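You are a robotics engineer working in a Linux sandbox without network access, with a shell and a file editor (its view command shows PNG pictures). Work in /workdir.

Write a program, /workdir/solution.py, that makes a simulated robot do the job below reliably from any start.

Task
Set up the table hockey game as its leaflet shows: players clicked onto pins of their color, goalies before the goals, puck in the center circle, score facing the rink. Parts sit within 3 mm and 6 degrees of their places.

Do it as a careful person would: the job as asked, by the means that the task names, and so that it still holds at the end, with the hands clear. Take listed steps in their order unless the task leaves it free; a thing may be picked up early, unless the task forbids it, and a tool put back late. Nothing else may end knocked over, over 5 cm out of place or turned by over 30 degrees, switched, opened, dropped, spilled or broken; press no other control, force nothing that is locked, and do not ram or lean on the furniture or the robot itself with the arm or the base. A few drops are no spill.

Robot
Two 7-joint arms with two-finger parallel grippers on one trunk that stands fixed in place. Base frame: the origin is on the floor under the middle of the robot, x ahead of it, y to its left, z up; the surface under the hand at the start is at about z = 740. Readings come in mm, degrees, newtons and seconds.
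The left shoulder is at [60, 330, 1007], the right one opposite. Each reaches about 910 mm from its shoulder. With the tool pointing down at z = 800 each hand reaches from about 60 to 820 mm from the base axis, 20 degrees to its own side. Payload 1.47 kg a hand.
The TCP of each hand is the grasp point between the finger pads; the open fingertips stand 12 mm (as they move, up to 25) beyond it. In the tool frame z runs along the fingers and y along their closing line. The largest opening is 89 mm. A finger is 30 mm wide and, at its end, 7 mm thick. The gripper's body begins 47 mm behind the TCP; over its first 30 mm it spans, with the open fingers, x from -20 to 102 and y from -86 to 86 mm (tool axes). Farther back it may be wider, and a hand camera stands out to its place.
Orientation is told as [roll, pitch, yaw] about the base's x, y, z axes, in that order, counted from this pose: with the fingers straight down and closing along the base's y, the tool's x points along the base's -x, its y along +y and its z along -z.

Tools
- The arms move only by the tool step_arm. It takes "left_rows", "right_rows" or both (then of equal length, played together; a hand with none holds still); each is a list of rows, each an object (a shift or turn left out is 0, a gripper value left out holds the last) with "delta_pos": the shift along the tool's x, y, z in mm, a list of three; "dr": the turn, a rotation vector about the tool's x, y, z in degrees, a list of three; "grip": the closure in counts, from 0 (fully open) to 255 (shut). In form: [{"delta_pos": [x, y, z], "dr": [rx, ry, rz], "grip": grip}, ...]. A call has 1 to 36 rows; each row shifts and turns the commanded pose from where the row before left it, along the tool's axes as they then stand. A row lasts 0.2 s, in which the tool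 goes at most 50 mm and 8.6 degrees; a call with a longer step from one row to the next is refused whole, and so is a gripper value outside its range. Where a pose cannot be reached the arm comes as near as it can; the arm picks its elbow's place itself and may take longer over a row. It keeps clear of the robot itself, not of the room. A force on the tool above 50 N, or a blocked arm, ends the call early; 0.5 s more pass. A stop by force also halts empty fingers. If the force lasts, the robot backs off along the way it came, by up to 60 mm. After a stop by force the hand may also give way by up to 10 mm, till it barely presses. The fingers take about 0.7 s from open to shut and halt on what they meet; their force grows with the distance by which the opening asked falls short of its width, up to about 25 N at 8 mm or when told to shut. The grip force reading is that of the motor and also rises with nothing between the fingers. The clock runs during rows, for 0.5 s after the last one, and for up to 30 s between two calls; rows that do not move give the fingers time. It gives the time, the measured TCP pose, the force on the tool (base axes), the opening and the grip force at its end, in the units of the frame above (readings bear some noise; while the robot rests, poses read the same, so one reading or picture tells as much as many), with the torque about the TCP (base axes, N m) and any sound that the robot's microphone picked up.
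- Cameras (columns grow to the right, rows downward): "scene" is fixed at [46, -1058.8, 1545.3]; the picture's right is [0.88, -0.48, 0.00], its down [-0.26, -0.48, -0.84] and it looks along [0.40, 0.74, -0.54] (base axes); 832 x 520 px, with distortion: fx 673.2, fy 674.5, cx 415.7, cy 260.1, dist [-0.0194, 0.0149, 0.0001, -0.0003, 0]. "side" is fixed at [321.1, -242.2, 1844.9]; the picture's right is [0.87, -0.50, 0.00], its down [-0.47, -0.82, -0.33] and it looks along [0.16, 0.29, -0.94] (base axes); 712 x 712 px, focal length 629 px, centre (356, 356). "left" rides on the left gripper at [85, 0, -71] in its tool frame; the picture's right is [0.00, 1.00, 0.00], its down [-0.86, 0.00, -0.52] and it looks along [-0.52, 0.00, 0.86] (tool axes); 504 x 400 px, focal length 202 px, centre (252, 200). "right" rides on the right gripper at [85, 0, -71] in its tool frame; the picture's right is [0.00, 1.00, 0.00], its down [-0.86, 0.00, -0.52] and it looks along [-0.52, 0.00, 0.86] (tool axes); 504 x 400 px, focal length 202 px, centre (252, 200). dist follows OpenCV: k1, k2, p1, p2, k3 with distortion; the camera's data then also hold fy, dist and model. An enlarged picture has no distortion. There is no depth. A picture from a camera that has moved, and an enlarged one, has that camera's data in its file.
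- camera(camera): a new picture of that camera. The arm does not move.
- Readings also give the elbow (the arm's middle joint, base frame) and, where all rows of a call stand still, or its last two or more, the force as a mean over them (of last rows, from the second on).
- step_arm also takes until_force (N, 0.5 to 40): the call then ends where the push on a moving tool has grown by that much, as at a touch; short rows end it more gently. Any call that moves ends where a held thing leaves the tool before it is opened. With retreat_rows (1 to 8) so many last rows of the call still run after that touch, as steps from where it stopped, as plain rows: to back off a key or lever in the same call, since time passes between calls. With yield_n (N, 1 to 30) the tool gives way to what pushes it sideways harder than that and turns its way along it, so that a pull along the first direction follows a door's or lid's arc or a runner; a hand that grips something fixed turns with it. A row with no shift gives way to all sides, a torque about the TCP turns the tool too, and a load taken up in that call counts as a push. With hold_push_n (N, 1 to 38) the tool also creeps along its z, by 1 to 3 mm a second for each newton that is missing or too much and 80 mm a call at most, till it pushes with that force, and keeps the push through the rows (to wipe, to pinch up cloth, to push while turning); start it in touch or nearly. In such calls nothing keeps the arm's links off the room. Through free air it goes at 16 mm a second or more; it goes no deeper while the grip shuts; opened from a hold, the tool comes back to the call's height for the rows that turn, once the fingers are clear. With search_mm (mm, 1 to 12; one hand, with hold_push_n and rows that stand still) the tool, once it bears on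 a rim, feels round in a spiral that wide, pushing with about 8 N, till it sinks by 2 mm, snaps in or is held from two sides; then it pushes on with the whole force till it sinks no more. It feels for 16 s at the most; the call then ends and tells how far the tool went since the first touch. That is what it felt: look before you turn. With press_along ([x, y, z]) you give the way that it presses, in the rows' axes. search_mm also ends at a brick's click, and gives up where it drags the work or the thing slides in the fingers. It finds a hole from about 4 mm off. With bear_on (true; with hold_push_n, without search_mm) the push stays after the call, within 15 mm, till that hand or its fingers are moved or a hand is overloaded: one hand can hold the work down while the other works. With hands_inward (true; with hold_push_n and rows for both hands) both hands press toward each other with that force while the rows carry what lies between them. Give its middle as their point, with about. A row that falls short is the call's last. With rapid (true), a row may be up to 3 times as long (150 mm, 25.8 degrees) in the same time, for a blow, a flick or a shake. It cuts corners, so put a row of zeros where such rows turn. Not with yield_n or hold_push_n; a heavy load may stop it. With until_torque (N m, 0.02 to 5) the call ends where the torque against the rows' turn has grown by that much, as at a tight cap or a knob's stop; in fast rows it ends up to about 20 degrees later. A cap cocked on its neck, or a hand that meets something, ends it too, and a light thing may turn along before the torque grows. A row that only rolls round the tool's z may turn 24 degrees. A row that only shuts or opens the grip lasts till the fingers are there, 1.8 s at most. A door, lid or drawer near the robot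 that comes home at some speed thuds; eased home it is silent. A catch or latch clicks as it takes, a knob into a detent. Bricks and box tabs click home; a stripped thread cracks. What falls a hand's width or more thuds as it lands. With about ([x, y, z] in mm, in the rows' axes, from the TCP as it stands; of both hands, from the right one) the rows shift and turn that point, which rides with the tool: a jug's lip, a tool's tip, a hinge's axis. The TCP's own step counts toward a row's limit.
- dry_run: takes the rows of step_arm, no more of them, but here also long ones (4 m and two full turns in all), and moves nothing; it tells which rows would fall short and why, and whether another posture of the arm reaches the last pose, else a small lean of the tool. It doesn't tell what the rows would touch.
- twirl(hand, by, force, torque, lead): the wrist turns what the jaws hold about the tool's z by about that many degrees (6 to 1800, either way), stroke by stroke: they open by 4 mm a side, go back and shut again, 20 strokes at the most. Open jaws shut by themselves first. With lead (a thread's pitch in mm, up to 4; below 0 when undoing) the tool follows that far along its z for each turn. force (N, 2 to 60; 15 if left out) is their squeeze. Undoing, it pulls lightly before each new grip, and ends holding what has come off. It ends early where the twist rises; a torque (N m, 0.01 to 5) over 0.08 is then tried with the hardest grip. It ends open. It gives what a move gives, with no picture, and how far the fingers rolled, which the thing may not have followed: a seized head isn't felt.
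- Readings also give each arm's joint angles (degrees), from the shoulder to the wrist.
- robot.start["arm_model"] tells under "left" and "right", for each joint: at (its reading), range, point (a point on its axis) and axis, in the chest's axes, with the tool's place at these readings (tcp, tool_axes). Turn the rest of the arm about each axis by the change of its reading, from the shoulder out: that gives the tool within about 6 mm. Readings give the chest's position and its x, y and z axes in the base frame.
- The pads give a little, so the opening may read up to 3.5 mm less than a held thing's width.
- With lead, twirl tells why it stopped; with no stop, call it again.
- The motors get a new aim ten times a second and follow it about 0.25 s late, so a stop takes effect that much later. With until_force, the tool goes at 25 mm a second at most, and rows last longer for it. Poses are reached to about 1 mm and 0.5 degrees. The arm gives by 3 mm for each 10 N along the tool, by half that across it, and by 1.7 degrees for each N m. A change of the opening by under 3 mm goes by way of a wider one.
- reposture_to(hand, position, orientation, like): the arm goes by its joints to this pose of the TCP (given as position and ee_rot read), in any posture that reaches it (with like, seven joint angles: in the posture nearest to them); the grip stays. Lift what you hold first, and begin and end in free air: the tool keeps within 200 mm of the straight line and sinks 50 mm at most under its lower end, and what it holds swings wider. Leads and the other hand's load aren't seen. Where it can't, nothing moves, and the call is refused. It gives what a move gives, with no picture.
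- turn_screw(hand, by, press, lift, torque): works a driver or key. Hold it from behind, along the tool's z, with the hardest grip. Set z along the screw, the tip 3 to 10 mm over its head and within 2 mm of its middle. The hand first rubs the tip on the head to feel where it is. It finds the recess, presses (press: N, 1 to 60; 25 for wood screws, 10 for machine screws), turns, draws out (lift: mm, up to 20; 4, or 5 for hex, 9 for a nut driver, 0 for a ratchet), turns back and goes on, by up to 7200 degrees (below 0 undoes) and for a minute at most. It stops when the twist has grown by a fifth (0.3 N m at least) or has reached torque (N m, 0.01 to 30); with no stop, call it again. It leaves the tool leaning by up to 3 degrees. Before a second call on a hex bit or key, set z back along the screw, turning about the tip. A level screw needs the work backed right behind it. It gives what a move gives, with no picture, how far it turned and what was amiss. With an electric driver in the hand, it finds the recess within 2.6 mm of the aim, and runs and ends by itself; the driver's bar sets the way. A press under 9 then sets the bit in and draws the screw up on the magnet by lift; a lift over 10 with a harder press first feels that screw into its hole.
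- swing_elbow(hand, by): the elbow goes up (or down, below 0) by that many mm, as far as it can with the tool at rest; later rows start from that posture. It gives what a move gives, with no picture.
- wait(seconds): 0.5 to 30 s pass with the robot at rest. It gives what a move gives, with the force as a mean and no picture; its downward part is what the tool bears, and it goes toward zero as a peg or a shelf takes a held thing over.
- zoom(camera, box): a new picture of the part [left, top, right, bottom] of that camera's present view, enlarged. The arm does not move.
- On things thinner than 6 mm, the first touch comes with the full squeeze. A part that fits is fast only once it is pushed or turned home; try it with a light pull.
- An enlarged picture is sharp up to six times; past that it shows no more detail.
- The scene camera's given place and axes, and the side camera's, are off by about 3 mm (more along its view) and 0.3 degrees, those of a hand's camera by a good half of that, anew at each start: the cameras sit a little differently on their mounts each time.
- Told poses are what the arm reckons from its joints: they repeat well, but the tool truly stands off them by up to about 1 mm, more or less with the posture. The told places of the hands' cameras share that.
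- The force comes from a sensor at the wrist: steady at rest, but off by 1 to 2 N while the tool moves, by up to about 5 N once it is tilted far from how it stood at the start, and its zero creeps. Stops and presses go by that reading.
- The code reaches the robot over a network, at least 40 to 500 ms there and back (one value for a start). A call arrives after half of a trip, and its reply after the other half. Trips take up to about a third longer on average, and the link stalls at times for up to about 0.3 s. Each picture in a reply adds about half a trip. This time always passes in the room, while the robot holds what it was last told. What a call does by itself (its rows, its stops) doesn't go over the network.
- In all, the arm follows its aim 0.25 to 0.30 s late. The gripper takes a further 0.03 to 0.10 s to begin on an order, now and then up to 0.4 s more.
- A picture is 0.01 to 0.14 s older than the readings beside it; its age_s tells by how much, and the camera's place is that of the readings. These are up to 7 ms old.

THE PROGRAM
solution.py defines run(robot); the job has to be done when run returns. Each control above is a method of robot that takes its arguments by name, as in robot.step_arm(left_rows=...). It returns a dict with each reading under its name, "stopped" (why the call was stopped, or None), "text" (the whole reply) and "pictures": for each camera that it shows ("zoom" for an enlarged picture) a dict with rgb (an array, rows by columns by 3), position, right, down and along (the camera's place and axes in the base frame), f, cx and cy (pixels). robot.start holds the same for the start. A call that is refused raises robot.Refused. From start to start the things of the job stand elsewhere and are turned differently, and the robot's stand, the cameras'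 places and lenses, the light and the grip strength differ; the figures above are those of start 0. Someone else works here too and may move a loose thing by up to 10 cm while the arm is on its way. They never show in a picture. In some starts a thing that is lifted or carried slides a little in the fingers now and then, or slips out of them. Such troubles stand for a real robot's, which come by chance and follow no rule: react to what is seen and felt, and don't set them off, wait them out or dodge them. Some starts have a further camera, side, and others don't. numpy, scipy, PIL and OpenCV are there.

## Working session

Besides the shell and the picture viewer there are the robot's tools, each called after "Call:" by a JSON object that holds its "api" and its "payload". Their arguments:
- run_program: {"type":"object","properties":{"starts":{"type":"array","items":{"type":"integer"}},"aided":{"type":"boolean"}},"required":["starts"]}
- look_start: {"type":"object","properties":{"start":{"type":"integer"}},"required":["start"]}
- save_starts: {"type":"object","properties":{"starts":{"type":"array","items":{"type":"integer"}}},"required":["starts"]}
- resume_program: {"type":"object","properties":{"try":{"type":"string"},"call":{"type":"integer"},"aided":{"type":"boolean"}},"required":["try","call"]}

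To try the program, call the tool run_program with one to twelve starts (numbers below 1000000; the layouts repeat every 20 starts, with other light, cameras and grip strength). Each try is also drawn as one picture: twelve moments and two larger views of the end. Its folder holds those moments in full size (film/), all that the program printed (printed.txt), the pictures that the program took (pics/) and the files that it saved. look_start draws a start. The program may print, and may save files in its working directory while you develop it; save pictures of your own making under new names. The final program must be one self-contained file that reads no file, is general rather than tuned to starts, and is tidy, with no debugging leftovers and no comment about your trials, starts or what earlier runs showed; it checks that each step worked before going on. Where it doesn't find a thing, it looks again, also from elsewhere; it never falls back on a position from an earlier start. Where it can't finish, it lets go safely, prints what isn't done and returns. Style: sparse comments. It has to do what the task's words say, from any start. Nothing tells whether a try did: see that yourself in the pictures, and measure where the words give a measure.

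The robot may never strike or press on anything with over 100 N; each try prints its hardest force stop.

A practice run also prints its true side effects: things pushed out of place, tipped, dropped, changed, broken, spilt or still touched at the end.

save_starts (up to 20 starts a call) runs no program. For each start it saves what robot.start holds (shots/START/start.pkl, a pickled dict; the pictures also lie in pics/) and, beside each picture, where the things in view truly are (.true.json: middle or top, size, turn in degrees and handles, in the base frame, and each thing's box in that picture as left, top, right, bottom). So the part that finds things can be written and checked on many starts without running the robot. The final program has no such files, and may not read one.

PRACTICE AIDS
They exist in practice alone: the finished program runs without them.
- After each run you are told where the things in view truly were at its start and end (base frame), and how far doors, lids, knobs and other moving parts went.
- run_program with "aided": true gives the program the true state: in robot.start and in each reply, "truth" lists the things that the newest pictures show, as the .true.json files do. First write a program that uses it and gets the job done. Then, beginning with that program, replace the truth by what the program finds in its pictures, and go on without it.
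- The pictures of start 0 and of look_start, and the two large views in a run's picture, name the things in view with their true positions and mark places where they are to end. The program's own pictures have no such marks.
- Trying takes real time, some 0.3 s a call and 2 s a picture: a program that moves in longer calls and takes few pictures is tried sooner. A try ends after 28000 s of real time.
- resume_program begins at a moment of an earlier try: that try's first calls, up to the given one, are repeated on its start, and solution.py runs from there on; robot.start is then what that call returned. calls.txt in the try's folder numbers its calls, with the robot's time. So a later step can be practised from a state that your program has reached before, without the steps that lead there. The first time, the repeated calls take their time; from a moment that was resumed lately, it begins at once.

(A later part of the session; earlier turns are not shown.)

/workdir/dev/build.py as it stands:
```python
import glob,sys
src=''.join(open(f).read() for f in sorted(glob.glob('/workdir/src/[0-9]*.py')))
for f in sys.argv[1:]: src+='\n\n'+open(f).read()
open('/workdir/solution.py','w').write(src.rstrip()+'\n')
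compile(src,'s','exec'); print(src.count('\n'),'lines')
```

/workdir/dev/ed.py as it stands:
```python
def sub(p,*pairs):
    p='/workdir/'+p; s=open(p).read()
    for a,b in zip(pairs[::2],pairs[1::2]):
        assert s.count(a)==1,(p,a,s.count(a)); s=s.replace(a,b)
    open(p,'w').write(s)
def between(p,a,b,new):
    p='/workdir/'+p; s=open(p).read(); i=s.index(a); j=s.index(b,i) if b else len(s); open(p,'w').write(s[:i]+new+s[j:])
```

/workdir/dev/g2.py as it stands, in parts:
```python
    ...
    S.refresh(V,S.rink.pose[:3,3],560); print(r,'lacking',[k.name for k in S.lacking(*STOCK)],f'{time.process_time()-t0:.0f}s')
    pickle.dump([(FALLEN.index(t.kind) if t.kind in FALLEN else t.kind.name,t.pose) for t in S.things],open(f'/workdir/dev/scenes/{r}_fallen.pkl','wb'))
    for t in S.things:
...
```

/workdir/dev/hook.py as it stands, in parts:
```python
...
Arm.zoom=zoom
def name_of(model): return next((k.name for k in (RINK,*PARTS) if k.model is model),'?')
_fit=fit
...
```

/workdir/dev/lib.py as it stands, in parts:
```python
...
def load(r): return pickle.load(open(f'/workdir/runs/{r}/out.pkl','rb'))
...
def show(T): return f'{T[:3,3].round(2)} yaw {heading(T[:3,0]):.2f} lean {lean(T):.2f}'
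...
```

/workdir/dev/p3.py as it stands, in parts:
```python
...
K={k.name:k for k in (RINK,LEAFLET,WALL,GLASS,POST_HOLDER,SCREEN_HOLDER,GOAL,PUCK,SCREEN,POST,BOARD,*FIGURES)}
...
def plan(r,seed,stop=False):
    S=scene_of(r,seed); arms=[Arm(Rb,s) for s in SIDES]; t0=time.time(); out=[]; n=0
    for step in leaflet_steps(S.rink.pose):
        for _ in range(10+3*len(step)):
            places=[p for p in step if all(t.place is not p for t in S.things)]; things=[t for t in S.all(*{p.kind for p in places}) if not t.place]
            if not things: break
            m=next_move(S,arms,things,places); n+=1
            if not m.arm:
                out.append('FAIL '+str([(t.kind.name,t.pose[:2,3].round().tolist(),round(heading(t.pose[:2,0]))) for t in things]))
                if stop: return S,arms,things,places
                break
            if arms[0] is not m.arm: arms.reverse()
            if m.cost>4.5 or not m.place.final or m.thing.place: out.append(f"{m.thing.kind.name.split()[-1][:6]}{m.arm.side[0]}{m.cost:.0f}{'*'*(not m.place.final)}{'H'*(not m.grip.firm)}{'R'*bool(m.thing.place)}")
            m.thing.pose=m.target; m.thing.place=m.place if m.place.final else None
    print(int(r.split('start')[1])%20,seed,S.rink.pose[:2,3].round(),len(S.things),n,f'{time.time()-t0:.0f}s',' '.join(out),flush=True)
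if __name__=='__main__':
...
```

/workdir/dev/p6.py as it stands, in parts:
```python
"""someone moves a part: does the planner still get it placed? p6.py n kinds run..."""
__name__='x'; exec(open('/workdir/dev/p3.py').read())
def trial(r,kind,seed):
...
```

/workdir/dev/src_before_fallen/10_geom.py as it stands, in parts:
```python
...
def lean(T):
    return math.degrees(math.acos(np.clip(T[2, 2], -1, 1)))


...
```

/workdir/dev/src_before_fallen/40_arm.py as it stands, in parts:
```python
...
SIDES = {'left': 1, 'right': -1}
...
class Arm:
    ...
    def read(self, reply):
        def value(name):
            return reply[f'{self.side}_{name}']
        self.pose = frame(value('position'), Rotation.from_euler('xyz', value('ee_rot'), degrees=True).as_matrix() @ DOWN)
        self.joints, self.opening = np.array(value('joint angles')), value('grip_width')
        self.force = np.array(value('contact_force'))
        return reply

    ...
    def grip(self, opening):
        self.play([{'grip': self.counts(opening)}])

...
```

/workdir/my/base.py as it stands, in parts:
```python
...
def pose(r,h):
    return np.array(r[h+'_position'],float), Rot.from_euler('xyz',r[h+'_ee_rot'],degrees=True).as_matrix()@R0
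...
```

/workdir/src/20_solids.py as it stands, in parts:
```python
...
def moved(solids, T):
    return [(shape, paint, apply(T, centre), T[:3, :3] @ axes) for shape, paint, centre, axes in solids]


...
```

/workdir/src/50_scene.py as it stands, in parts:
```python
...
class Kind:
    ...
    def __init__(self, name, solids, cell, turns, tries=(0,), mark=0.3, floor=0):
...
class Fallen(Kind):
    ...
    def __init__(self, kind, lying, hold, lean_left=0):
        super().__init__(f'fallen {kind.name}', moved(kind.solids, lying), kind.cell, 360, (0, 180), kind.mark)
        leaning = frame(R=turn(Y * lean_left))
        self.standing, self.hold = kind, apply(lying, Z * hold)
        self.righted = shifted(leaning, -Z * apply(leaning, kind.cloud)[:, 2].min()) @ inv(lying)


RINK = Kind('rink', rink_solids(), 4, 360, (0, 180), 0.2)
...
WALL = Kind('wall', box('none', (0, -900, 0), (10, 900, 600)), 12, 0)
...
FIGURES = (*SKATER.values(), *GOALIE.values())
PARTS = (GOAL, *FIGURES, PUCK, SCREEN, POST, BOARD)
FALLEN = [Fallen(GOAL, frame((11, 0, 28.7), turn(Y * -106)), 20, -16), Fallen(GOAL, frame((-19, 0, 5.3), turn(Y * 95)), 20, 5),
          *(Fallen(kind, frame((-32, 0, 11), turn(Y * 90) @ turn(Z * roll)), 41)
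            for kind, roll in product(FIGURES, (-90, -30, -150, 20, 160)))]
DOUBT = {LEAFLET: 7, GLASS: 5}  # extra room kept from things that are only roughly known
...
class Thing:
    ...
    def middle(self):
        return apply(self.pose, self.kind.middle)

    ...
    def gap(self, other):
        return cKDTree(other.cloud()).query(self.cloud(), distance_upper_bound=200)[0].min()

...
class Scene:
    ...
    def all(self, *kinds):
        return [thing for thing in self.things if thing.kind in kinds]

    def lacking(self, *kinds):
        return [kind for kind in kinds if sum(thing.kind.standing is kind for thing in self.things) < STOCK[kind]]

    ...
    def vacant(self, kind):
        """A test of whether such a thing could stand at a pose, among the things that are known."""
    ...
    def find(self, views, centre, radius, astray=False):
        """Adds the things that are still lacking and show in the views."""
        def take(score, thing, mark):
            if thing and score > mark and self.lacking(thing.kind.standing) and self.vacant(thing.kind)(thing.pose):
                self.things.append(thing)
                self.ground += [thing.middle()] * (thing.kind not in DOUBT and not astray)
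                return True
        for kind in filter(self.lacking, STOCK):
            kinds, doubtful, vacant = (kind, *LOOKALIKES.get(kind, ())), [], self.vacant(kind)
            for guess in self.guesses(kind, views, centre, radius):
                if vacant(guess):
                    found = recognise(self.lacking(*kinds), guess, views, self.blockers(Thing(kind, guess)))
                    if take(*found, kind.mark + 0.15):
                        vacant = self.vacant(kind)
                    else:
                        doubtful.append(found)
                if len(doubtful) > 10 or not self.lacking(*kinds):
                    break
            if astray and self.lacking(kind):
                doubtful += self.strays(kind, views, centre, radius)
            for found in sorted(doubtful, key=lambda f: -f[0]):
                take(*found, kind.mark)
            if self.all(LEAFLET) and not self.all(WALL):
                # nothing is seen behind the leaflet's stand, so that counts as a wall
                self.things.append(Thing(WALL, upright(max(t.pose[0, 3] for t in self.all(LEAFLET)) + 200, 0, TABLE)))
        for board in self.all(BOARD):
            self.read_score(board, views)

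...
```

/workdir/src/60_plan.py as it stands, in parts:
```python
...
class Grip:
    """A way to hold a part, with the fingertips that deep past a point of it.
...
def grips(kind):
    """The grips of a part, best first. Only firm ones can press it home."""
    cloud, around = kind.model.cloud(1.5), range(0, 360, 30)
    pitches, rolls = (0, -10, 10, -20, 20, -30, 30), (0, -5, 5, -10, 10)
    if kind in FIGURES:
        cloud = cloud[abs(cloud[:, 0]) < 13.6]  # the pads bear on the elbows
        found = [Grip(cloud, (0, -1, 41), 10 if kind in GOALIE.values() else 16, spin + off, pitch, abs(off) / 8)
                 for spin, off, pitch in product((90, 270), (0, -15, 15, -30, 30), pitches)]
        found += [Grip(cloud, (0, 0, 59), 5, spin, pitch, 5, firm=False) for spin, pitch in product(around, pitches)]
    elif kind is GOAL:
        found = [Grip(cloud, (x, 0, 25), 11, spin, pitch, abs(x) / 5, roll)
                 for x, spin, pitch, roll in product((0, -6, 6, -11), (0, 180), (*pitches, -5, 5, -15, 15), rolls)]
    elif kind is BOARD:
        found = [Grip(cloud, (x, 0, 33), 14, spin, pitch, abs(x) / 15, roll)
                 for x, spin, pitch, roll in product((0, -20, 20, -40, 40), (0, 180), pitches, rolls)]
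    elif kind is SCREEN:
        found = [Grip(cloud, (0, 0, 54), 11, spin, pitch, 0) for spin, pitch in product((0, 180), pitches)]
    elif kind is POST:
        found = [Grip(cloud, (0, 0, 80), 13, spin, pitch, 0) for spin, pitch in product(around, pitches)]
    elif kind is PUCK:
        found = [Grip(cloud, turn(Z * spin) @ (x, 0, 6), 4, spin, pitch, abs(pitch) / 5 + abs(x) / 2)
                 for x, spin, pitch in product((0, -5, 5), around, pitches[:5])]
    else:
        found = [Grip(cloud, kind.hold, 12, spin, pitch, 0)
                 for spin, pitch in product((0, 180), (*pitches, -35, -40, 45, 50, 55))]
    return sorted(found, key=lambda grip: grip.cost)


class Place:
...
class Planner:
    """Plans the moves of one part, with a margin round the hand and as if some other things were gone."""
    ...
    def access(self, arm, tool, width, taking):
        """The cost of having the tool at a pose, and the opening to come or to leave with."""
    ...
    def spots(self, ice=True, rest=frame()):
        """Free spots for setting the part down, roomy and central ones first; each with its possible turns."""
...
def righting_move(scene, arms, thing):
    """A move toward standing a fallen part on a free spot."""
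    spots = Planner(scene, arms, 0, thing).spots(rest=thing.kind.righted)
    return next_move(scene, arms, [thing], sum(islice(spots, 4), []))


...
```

```bash
cd /workdir; export OMP_NUM_THREADS=1 OPENBLAS_NUM_THREADS=1
python3 - <<'E'
exec(open('/workdir/dev/ed.py').read())
p='src/50_scene.py'
sub(p,"super().__init__(f'fallen {kind.name}', moved(kind.solids, lying), kind.cell, 360, (0, 180), kind.mark)","super().__init__(f'fallen {kind.name}', moved(kind.solids, lying), kind.cell, 360, (0, 180), 0.23)")
sub(p,"""        def take(score, thing, mark):
            if thing and score > mark and self.lacking(thing.kind.standing) and self.vacant(thing.kind)(thing.pose):
""","""        def surplus(found):
            return found[0] - found[1].kind.mark if found[1] else -1

        def take(found, least):
            thing = found[1]
            if surplus(found) > least and self.lacking(thing.kind.standing) and self.vacant(thing.kind)(thing.pose):
""")
sub(p,"if take(*found, kind.mark + 0.15):","if take(found, 0.15):")
sub(p,"""            for found in sorted(doubtful, key=lambda f: -f[0]):
                take(*found, kind.mark)
""","""            for found in sorted(doubtful, key=surplus, reverse=True):
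                take(found, 0)
""")
E
cat dev/lib.py | head -60; cat > dev/g3.py <<'E'
"""righting moves offline"""
__name__='x'; exec(open('/workdir/dev/p3.py').read())
for r in sys.argv[1:]:
    L=pickle.load(open(f'/workdir/dev/scenes/{r}_fallen.pkl','rb'))
    S=Scene(L[0][1]); S.things+=[Thing(FALLEN[k] if isinstance(k,int) else K[k],p) for k,p in L[1:]]
    S.ground+=[t.middle() for t in S.things if t.kind not in (*DOUBT,WALL)]
    arms=[Arm(Rb,s) for s in SIDES]
    for t in S.all(*FALLEN):
        t0=time.time(); m=righting_move(S,arms,t)
        print(r,t.kind.name,FALLEN.index(t.kind),show(t.pose),f'{time.time()-t0:.0f}s',m.arm and (m.arm.side,round(m.cost,1),m.thing.kind.name,'to',show(m.target),'tool tilt',round(180-lean(t.pose@m.grip.entry)),round(180-lean(m.target@m.grip.pose)),'w',round(m.grip.width,1),m.openings),flush=True)
E
python3 dev/build.py; (timeout 550 python3 dev/g3.py 025_start42 025_start43 > my/a.txt 2>&1 & timeout 550 python3 dev/g3.py 025_start46 025_start52 > my/b.txt 2>&1; wait); cat my/a.txt my/b.txt
```

```text
import glob,pickle,json,sys,time,os
for _f in sorted(glob.glob('/workdir/src/[0-9]*.py')):
    exec(compile(open(_f).read(),_f,'exec'),globals())
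np.set_printoptions(precision=2,suppress=True,linewidth=200)
def load(r): return pickle.load(open(f'/workdir/runs/{r}/out.pkl','rb'))
COL={'orange':(255,255,0),'purple':(0,255,0),'wood':(0,255,255),'black':(255,0,255),'white':(255,0,0),'red':(0,255,255),'blue':(255,255,0),'green':(255,0,0),'steel':(0,255,0),'yellow':(255,0,0)}
def draw(v,items,k=1,rot=True,gain=1.0):
    im=cv2.resize(np.clip(v.rgb*gain,0,255).astype('u1'),None,fx=k,fy=k,interpolation=cv2.INTER_CUBIC)
    for m,T in items:
        p,uv,n,s,pa=v.outline(m,T)
        for q,c in zip(uv,pa):
            x,y=np.round((q+.5)*k-.5).astype(int); im[y:y+1+(k>1),x:x+1+(k>1)]=COL.get(c,(255,255,255))
    return im[::-1,::-1] if rot else im
def sheet(ims,n=4,name='/workdir/my/t.png'):
    ims=list(ims)
    while len(ims)%n: ims.append(ims[0]*0)
    cv2.imwrite(name,np.vstack([np.hstack(ims[j:j+n]) for j in range(0,len(ims),n)])[...,::-1])
def show(T): return f'{T[:3,3].round(2)} yaw {heading(T[:3,0]):.2f} lean {lean(T):.2f}'
def refine(build,P,free,groups,reaches=(2,1.2,.8,.6),pp=(3,3,3,3,3,5),cams=(),sig=1.5,verbose=True):
    """build(P)->solids; groups: list of [pose,views]; free: names in P"""
    P={k:np.array(v,float) for k,v in P.items()}
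    idx=[(k,j) for k in free for j in range(P[k].size)]
    n=len(idx); x=np.zeros(n+6*len(groups)+6*len(cams)); m0=[c.mount.copy() for c in cams]
    prior=np.r_[np.full(n,sig),np.tile(np.array(pp)+1e-3,len(groups)),np.tile([2,2,3,.25,.25,.25],len(cams))]
    def par(x):
        Q={k:v.copy() for k,v in P.items()}
        for (k,j),d in zip(idx,x): Q[k].flat[j]+=d
        return Q
    def setc(x):
        for i,c in enumerate(cams): c.mount=m0[i]+x[n+6*len(groups)+6*i:][:6]
        for g in groups:
            for v in g[1]: v.align()
    for reach in reaches:
        setc(x); M=Model(build(par(x)),P.get('step',1.0)); seen=[]
        for gi,(T,views) in enumerate(groups):
            T=nudged(T,x[n+6*gi:][:6])
            for v in views:
                e=v.edges(M,T,reach)
                if not e: continue
                u=np.einsum('kij,nkj->nki',M.to_unit,e[0][:,None]-M.centre)
                r=np.where(M.shape==BALL,norm(u,axis=2),np.where(M.shape==ROD,np.maximum(norm(u[...,:2],axis=2),abs(u[...,2])),abs(u).max(2)))
                o=abs(r-1).argmin(1)
                seen.append((gi,v,o,u[np.arange(len(o)),o],e))
        def misses(x):
            setc(x); S=build(par(x)); c=np.array([s[2] for s in S]); A=np.array([s[3] for s in S])
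            return np.concatenate([((v.project(apply(nudged(groups[gi][0],x[n+6*gi:][:6]),c[o]+np.einsum('nij,nj->ni',A[o],u)))-e[1])*e[2]).sum(1) for gi,v,o,u,e in seen])
        w=np.concatenate([s[4][3] for s in seen])
        x=solve(misses,w*3,x,prior,.6*reach); r=misses(x)
        if verbose: print('reach',reach,'n',len(r),'rms',np.sqrt(np.average(np.minimum(r*r,1),weights=w)).round(3),'w',w.mean().round(2))
    for gi,g in enumerate(groups): g[0]=nudged(g[0],x[n+6*gi:][:6])
    Q=par(x)
    if verbose:
        for k in free: print(k,Q[k].round(2).tolist())
        for g in groups: print(show(g[0]))
        for c in cams: print('mount',c.mount)
    return Q
def V_(d,cam=None):
    if cam is None:
        cam=Camera(); cam.mount=d['mount']; cam.tint=d['tint']
    v=View(d,cam,None,None); T=d.get('tool'); v.tool=T if isinstance(T,np.ndarray) else v.told@inv(LENS); v.hand=Model(hand_solids(d.get('w',88.7)),50)
1549 lines
025_start42 fallen goal 1 [288.   323.47 739.94] yaw 175.98 lean 0.00 1s ('left', np.float64(9.7), 'fallen goal', 'to', '[398.19 315.43 740.09] yaw -89.96 lean 0.00', 'tool tilt', 10, 10, 'w', np.float64(69.3), (85, 79))
025_start42 fallen purple skater 2 [477.29 459.05 740.1 ] yaw -122.56 lean 0.00 2s None
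025_start43 fallen goal 0 [ 563.36 -516.34  740.05] yaw 170.69 lean 0.00 2s ('right', np.float64(8.7), 'fallen goal', 'to', '[457.27 164.04 739.94] yaw -30.19 lean 0.00', 'tool tilt', 0, 0, 'w', np.float64(69.3), (85, 79))
025_start43 fallen goal 0 [541.48 210.61 740.26] yaw -151.49 lean 0.00 1s ('right', np.float64(11.1), 'fallen goal', 'to', '[501.27 163.89 739.94] yaw -30.19 lean 0.00', 'tool tilt', 20, 20, 'w', np.float64(69.3), (85, 79))
025_start46 fallen goal 0 [ 513.11 -366.68  740.38] yaw -111.36 lean 0.00 1s ('right', np.float64(5.9), 'fallen goal', 'to', '[467.81  -5.63 774.98] yaw 89.40 lean 90.00', 'tool tilt', 20, 70, 'w', np.float64(69.3), (79, 79))
025_start46 fallen purple skater 2 [374.48 143.79 739.93] yaw 63.45 lean 0.00 3s None
025_start52 fallen goal 0 [ 562.8  -394.72  740.22] yaw 178.20 lean 0.00 1s ('right', np.float64(12.2), 'fallen goal', 'to', '[431.16 261.88 740.1 ] yaw -89.89 lean 0.00', 'tool tilt', 10, 10, 'w', np.float64(69.3), (85, 79))
025_start52 fallen purple skater 2 [547.01 239.75 740.06] yaw -0.47 lean 0.00 1s ('left', np.float64(6.9), 'fallen purple skater', 'to', '[543.21 -20.36 756.1 ] yaw -89.89 lean 0.00', 'tool tilt', 0, 0, 'w', np.float64(26.8), (43, 37))
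```

```bash
cd /workdir; export OMP_NUM_THREADS=1 OPENBLAS_NUM_THREADS=1
cat > dev/g4.py <<'E'
__name__='x'; exec(open('/workdir/dev/p3.py').read())
for r in sys.argv[1:]:
    L=pickle.load(open(f'/workdir/dev/scenes/{r}_fallen.pkl','rb'))
    S=Scene(L[0][1]); S.things+=[Thing(FALLEN[k] if isinstance(k,int) else K[k],p) for k,p in L[1:]]
    S.ground+=[t.middle() for t in S.things if t.kind not in (*DOUBT,WALL)]
    arms=[Arm(Rb,s) for s in SIDES]
    for t in S.all(*FALLEN[2:]):
        print(r,t.kind.name,show(t.pose),[(o.kind.name,round(o.gap(t))) for o in sorted(S.things,key=t.gap)[1:5]])
        P=Planner(S,arms,0,t); sp=sum(islice(P.spots(rest=t.kind.righted),4),[]); print(len(sp),'places')
        for g in grips(t.kind):
            print(f'w {g.width:.1f} cost {g.cost:.1f} tilt {180-lean(g.pose):.0f} pos',g.pose[:3,3].round(),'x',g.pose[:3,0].round(1),[ (round(P.access(a,t.pose@g.entry,g.span,True)[0],1), round(min(P.access(a,p.pose@g.pose,g.width,False)[0] for p in sp),1)) for a in arms],round(180-lean(sp[0].pose@g.pose)))
E
python3 dev/g4.py 025_start42 025_start46
```

```text
025_start42 fallen purple skater [477.29 459.05 740.1 ] yaw -122.56 lean 0.00 [('screen holder', 3), ('puck', 18), ('end screen', 25), ('end screen', 72)]
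48 places
w 26.8 cost 0.0 tilt 0 pos [ 9.  0. 27.] x [-1.  0.  0.] [(inf, inf), (inf, inf)] 90
w 26.8 cost 0.0 tilt 0 pos [ 9. -0. 27.] x [ 1. -0.  0.] [(inf, inf), (inf, inf)] 90
w 26.8 cost 1.0 tilt 10 pos [11.  0. 29.] x [-1.   0.   0.2] [(inf, inf), (inf, inf)] 80
w 26.8 cost 1.0 tilt 10 pos [ 7. -0. 29.] x [ 1.  -0.   0.2] [(inf, inf), (inf, inf)] 100
w 26.8 cost 1.4 tilt 10 pos [ 7.  0. 29.] x [-1.   0.  -0.2] [(inf, inf), (inf, inf)] 100
w 26.8 cost 1.4 tilt 10 pos [11. -0. 29.] x [ 1.  -0.  -0.2] [(inf, np.float64(2.6)), (inf, inf)] 80
w 26.8 cost 2.0 tilt 20 pos [13.  0. 31.] x [-0.9  0.   0.3] [(inf, inf), (inf, inf)] 70
w 26.8 cost 2.0 tilt 20 pos [ 5. -0. 31.] x [ 0.9 -0.   0.3] [(inf, inf), (inf, inf)] 110
w 26.8 cost 2.9 tilt 20 pos [ 5.  0. 31.] x [-0.9  0.  -0.3] [(inf, inf), (inf, inf)] 110
w 26.8 cost 2.9 tilt 20 pos [13. -0. 31.] x [ 0.9 -0.  -0.3] [(inf, np.float64(0.0)), (inf, np.float64(2.9))] 70
w 26.8 cost 3.0 tilt 30 pos [15.  0. 31.] x [-0.9  0.   0.5] [(inf, np.float64(0.0)), (inf, np.float64(0.0))] 60
w 26.8 cost 3.0 tilt 30 pos [ 3. -0. 31.] x [ 0.9 -0.   0.5] [(inf, inf), (inf, inf)] 120
w 26.8 cost 4.3 tilt 30 pos [ 3.  0. 31.] x [-0.9  0.  -0.5] [(inf, inf), (inf, inf)] 120
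w 26.8 cost 4.3 tilt 30 pos [15. -0. 31.] x [ 0.9 -0.  -0.5] [(inf, np.float64(0.0)), (inf, np.float64(0.0))] 60
w 26.8 cost 4.5 tilt 45 pos [18.  0. 31.] x [-0.7  0.   0.7] [(inf, np.float64(0.0)), (inf, np.float64(0.0))] 45
w 26.8 cost 4.5 tilt 45 pos [-0. -0. 31.] x [ 0.7 -0.   0.7] [(inf, inf), (inf, inf)] 135
w 26.8 cost 5.0 tilt 35 pos [ 2.  0. 31.] x [-0.8  0.  -0.6] [(inf, inf), (inf, inf)] 125
w 26.8 cost 5.0 tilt 50 pos [19.  0. 30.] x [-0.6  0.   0.8] [(inf, np.float64(0.0)), (inf, np.float64(0.0))] 40
w 26.8 cost 5.0 tilt 35 pos [16. -0. 31.] x [ 0.8 -0.  -0.6] [(inf, np.float64(0.0)), (inf, np.float64(0.0))] 55
w 26.8 cost 5.0 tilt 50 pos [-1. -0. 30.] x [ 0.6 -0.   0.8] [(inf, inf), (inf, inf)] 140
w 26.8 cost 5.5 tilt 55 pos [19.  0. 29.] x [-0.6  0.   0.8] [(inf, np.float64(0.0)), (inf, np.float64(0.0))] 35
w 26.8 cost 5.5 tilt 55 pos [-1. -0. 29.] x [ 0.6 -0.   0.8] [(inf, inf), (inf, inf)] 145
w 26.8 cost 5.7 tilt 40 pos [ 1.  0. 31.] x [-0.8  0.  -0.6] [(inf, inf), (inf, inf)] 130
w 26.8 cost 5.7 tilt 40 pos [17. -0. 31.] x [ 0.8 -0.  -0.6] [(inf, np.float64(0.0)), (inf, np.float64(0.0))] 50
025_start46 fallen purple skater [374.48 143.79 739.93] yaw 63.45 lean 0.00 [('rink', 4), ('purple goalie', 52), ('purple skater', 120), ('purple skater', 171)]
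48 places
w 26.8 cost 0.0 tilt 0 pos [ 9.  0. 27.] x [-1.  0.  0.] [(inf, inf), (inf, inf)] 90
w 26.8 cost 0.0 tilt 0 pos [ 9. -0. 27.] x [ 1. -0.  0.] [(inf, inf), (inf, inf)] 90
w 26.8 cost 1.0 tilt 10 pos [11.  0. 29.] x [-1.   0.   0.2] [(inf, inf), (inf, inf)] 80
w 26.8 cost 1.0 tilt 10 pos [ 7. -0. 29.] x [ 1.  -0.   0.2] [(inf, inf), (inf, inf)] 100
w 26.8 cost 1.4 tilt 10 pos [ 7.  0. 29.] x [-1.   0.  -0.2] [(inf, inf), (inf, inf)] 100
w 26.8 cost 1.4 tilt 10 pos [11. -0. 29.] x [ 1.  -0.  -0.2] [(inf, inf), (inf, np.float64(2.4))] 80
w 26.8 cost 2.0 tilt 20 pos [13.  0. 31.] x [-0.9  0.   0.3] [(inf, inf), (inf, inf)] 70
w 26.8 cost 2.0 tilt 20 pos [ 5. -0. 31.] x [ 0.9 -0.   0.3] [(inf, inf), (inf, inf)] 110
w 26.8 cost 2.9 tilt 20 pos [ 5.  0. 31.] x [-0.9  0.  -0.3] [(inf, inf), (inf, inf)] 110
w 26.8 cost 2.9 tilt 20 pos [13. -0. 31.] x [ 0.9 -0.  -0.3] [(inf, np.float64(0.1)), (inf, np.float64(0.0))] 70
w 26.8 cost 3.0 tilt 30 pos [15.  0. 31.] x [-0.9  0.   0.5] [(inf, np.float64(0.0)), (inf, np.float64(0.0))] 60
w 26.8 cost 3.0 tilt 30 pos [ 3. -0. 31.] x [ 0.9 -0.   0.5] [(inf, inf), (inf, inf)] 120
w 26.8 cost 4.3 tilt 30 pos [ 3.  0. 31.] x [-0.9  0.  -0.5] [(inf, inf), (inf, inf)] 120
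w 26.8 cost 4.3 tilt 30 pos [15. -0. 31.] x [ 0.9 -0.  -0.5] [(inf, np.float64(0.0)), (inf, np.float64(0.0))] 60
w 26.8 cost 4.5 tilt 45 pos [18.  0. 31.] x [-0.7  0.   0.7] [(inf, np.float64(0.0)), (inf, np.float64(0.0))] 45
w 26.8 cost 4.5 tilt 45 pos [-0. -0. 31.] x [ 0.7 -0.   0.7] [(inf, inf), (inf, inf)] 135
w 26.8 cost 5.0 tilt 35 pos [ 2.  0. 31.] x [-0.8  0.  -0.6] [(inf, inf), (inf, inf)] 125
w 26.8 cost 5.0 tilt 50 pos [19.  0. 30.] x [-0.6  0.   0.8] [(inf, np.float64(0.0)), (inf, np.float64(0.0))] 40
w 26.8 cost 5.0 tilt 35 pos [16. -0. 31.] x [ 0.8 -0.  -0.6] [(inf, np.float64(0.0)), (inf, np.float64(0.0))] 55
w 26.8 cost 5.0 tilt 50 pos [-1. -0. 30.] x [ 0.6 -0.   0.8] [(inf, inf), (inf, inf)] 140
w 26.8 cost 5.5 tilt 55 pos [19.  0. 29.] x [-0.6  0.   0.8] [(inf, np.float64(0.0)), (inf, np.float64(0.0))] 35
w 26.8 cost 5.5 tilt 55 pos [-1. -0. 29.] x [ 0.6 -0.   0.8] [(inf, inf), (inf, inf)] 145
w 26.8 cost 5.7 tilt 40 pos [ 1.  0. 31.] x [-0.8  0.  -0.6] [(inf, inf), (inf, inf)] 130
w 26.8 cost 5.7 tilt 40 pos [17. -0. 31.] x [ 0.8 -0.  -0.6] [(inf, np.float64(0.0)), (inf, np.float64(0.0))] 50
```

```bash
cd /workdir; export OMP_NUM_THREADS=1 OPENBLAS_NUM_THREADS=1
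python3 - <<'E'
exec(open('/workdir/dev/ed.py').read())
p='src/60_plan.py'
sub(p,"""                 for spin, pitch in product((0, 180), (*pitches, -35, -40, 45, 50, 55))]
""","""                 for spin, pitch in product((0, 180), (*pitches, -35, -40, 45, 50, 55))]
        if kind.standing in FIGURES:
            found += [Grip(cloud, (0, 0, 11), 8, spin, pitch, 6) for spin, pitch in product((90, 270), pitches)]
""")
sub(p,"spots(rest=thing.kind.righted)","spots(False, thing.kind.righted)")
p='dev/hook.py'
sub(p,"(RINK,*PARTS) if","(RINK,*PARTS,*FALLEN) if")
E
(timeout 550 python3 dev/g3.py 025_start42 025_start43 025_start46 025_start52 > my/a.txt 2>&1; timeout 300 python3 dev/p3.py 0 $(cat dev/la.txt) >> my/a.txt 2>&1) & timeout 550 python3 dev/p3.py 0 $(cat dev/lb.txt) > my/b.txt 2>&1; wait; cat my/a.txt my/b.txt
```

```text
025_start42 fallen goal 1 [288.   323.47 739.94] yaw 175.98 lean 0.00 1s ('left', np.float64(10.6), 'fallen goal', 'to', '[398.19 315.77 740.09] yaw 90.04 lean 0.00', 'tool tilt', 10, 10, 'w', np.float64(69.3), (85, 79))
025_start42 fallen purple skater 2 [477.29 459.05 740.1 ] yaw -122.56 lean 0.00 1s ('left', np.float64(14.0), 'fallen purple skater', 'to', '[443.88  29.82 756.09] yaw -89.96 lean 0.00', 'tool tilt', 0, 0, 'w', np.float64(65.0), (81, 75))
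025_start43 fallen goal 0 [ 563.36 -516.34  740.05] yaw 170.69 lean 0.00 2s ('right', np.float64(8.7), 'fallen goal', 'to', '[454.37 169.09 739.94] yaw 89.81 lean 0.00', 'tool tilt', 0, 0, 'w', np.float64(69.3), (85, 79))
025_start43 fallen goal 0 [541.48 210.61 740.26] yaw -151.49 lean 0.00 2s ('right', np.float64(12.9), 'fallen goal', 'to', '[498.35 162.22 739.94] yaw -90.19 lean 0.00', 'tool tilt', 20, 20, 'w', np.float64(69.3), (85, 79))
025_start46 fallen goal 0 [ 513.11 -366.68  740.38] yaw -111.36 lean 0.00 1s ('right', np.float64(9.4), 'fallen goal', 'to', '[542.06 -23.24 755.99] yaw -89.97 lean 0.00', 'tool tilt', 0, 0, 'w', np.float64(69.3), (85, 79))
025_start46 fallen purple skater 2 [374.48 143.79 739.93] yaw 63.45 lean 0.00 3s None
025_start52 fallen goal 0 [ 562.8  -394.72  740.22] yaw 178.20 lean 0.00 1s ('right', np.float64(12.5), 'fallen goal', 'to', '[429.48 262.32 740.1 ] yaw -119.89 lean 0.00', 'tool tilt', 10, 10, 'w', np.float64(69.3), (85, 79))
025_start52 fallen purple skater 2 [547.01 239.75 740.06] yaw -0.47 lean 0.00 2s ('left', np.float64(8.3), 'fallen purple skater', 'to', '[540.8  -19.34 756.1 ] yaw 30.11 lean 0.00', 'tool tilt', 0, 0, 'w', np.float64(26.8), (43, 37))
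0 0 [570.  31.] 27 20 3s goalr5
1 0 [ 470. -120.] 27 20 1s 
2 0 [420.  30.] 27 20 1s 
3 0 [ 521. -121.] 27 20 2s skaterl5 puckl6 scorebr5
4 0 [ 469. -170.] 27 21 3s skaterl7 skaterr12*H
5 0 [420.  29.] 27 20 1s 
6 0 [520. -20.] 27 20 2s goaliel5
7 0 [ 570. -120.] 27 21 2s screenr0R
8 0 [ 570. -170.] 27 21 1s screenr0R
9 0 [419.  29.] 26 19 1s 
10 0 [ 620. -120.] 27 21 4s screenr1R screenl5
11 0 [570. -70.] 27 22 10s scorebr5* screenr1R scorebr7
12 0 [519. -20.] 27 20 1s 
13 0 [ 470. -170.] 27 20 2s 
14 0 [520. -70.] 27 20 1s 
15 0 [ 470. -121.] 27 20 16s goalr20
16 0 [ 470. -121.] 27 20 2s goalier6
17 0 [470. -20.] 27 21 5s goalier0* goalr5
18 0 [470. -70.] 27 20 1s 
19 0 [ 469. -171.] 27 20 2s 
```

```bash
cd /workdir; python3 dev/build.py dev/hook.py
```

```text
1634 lines
```

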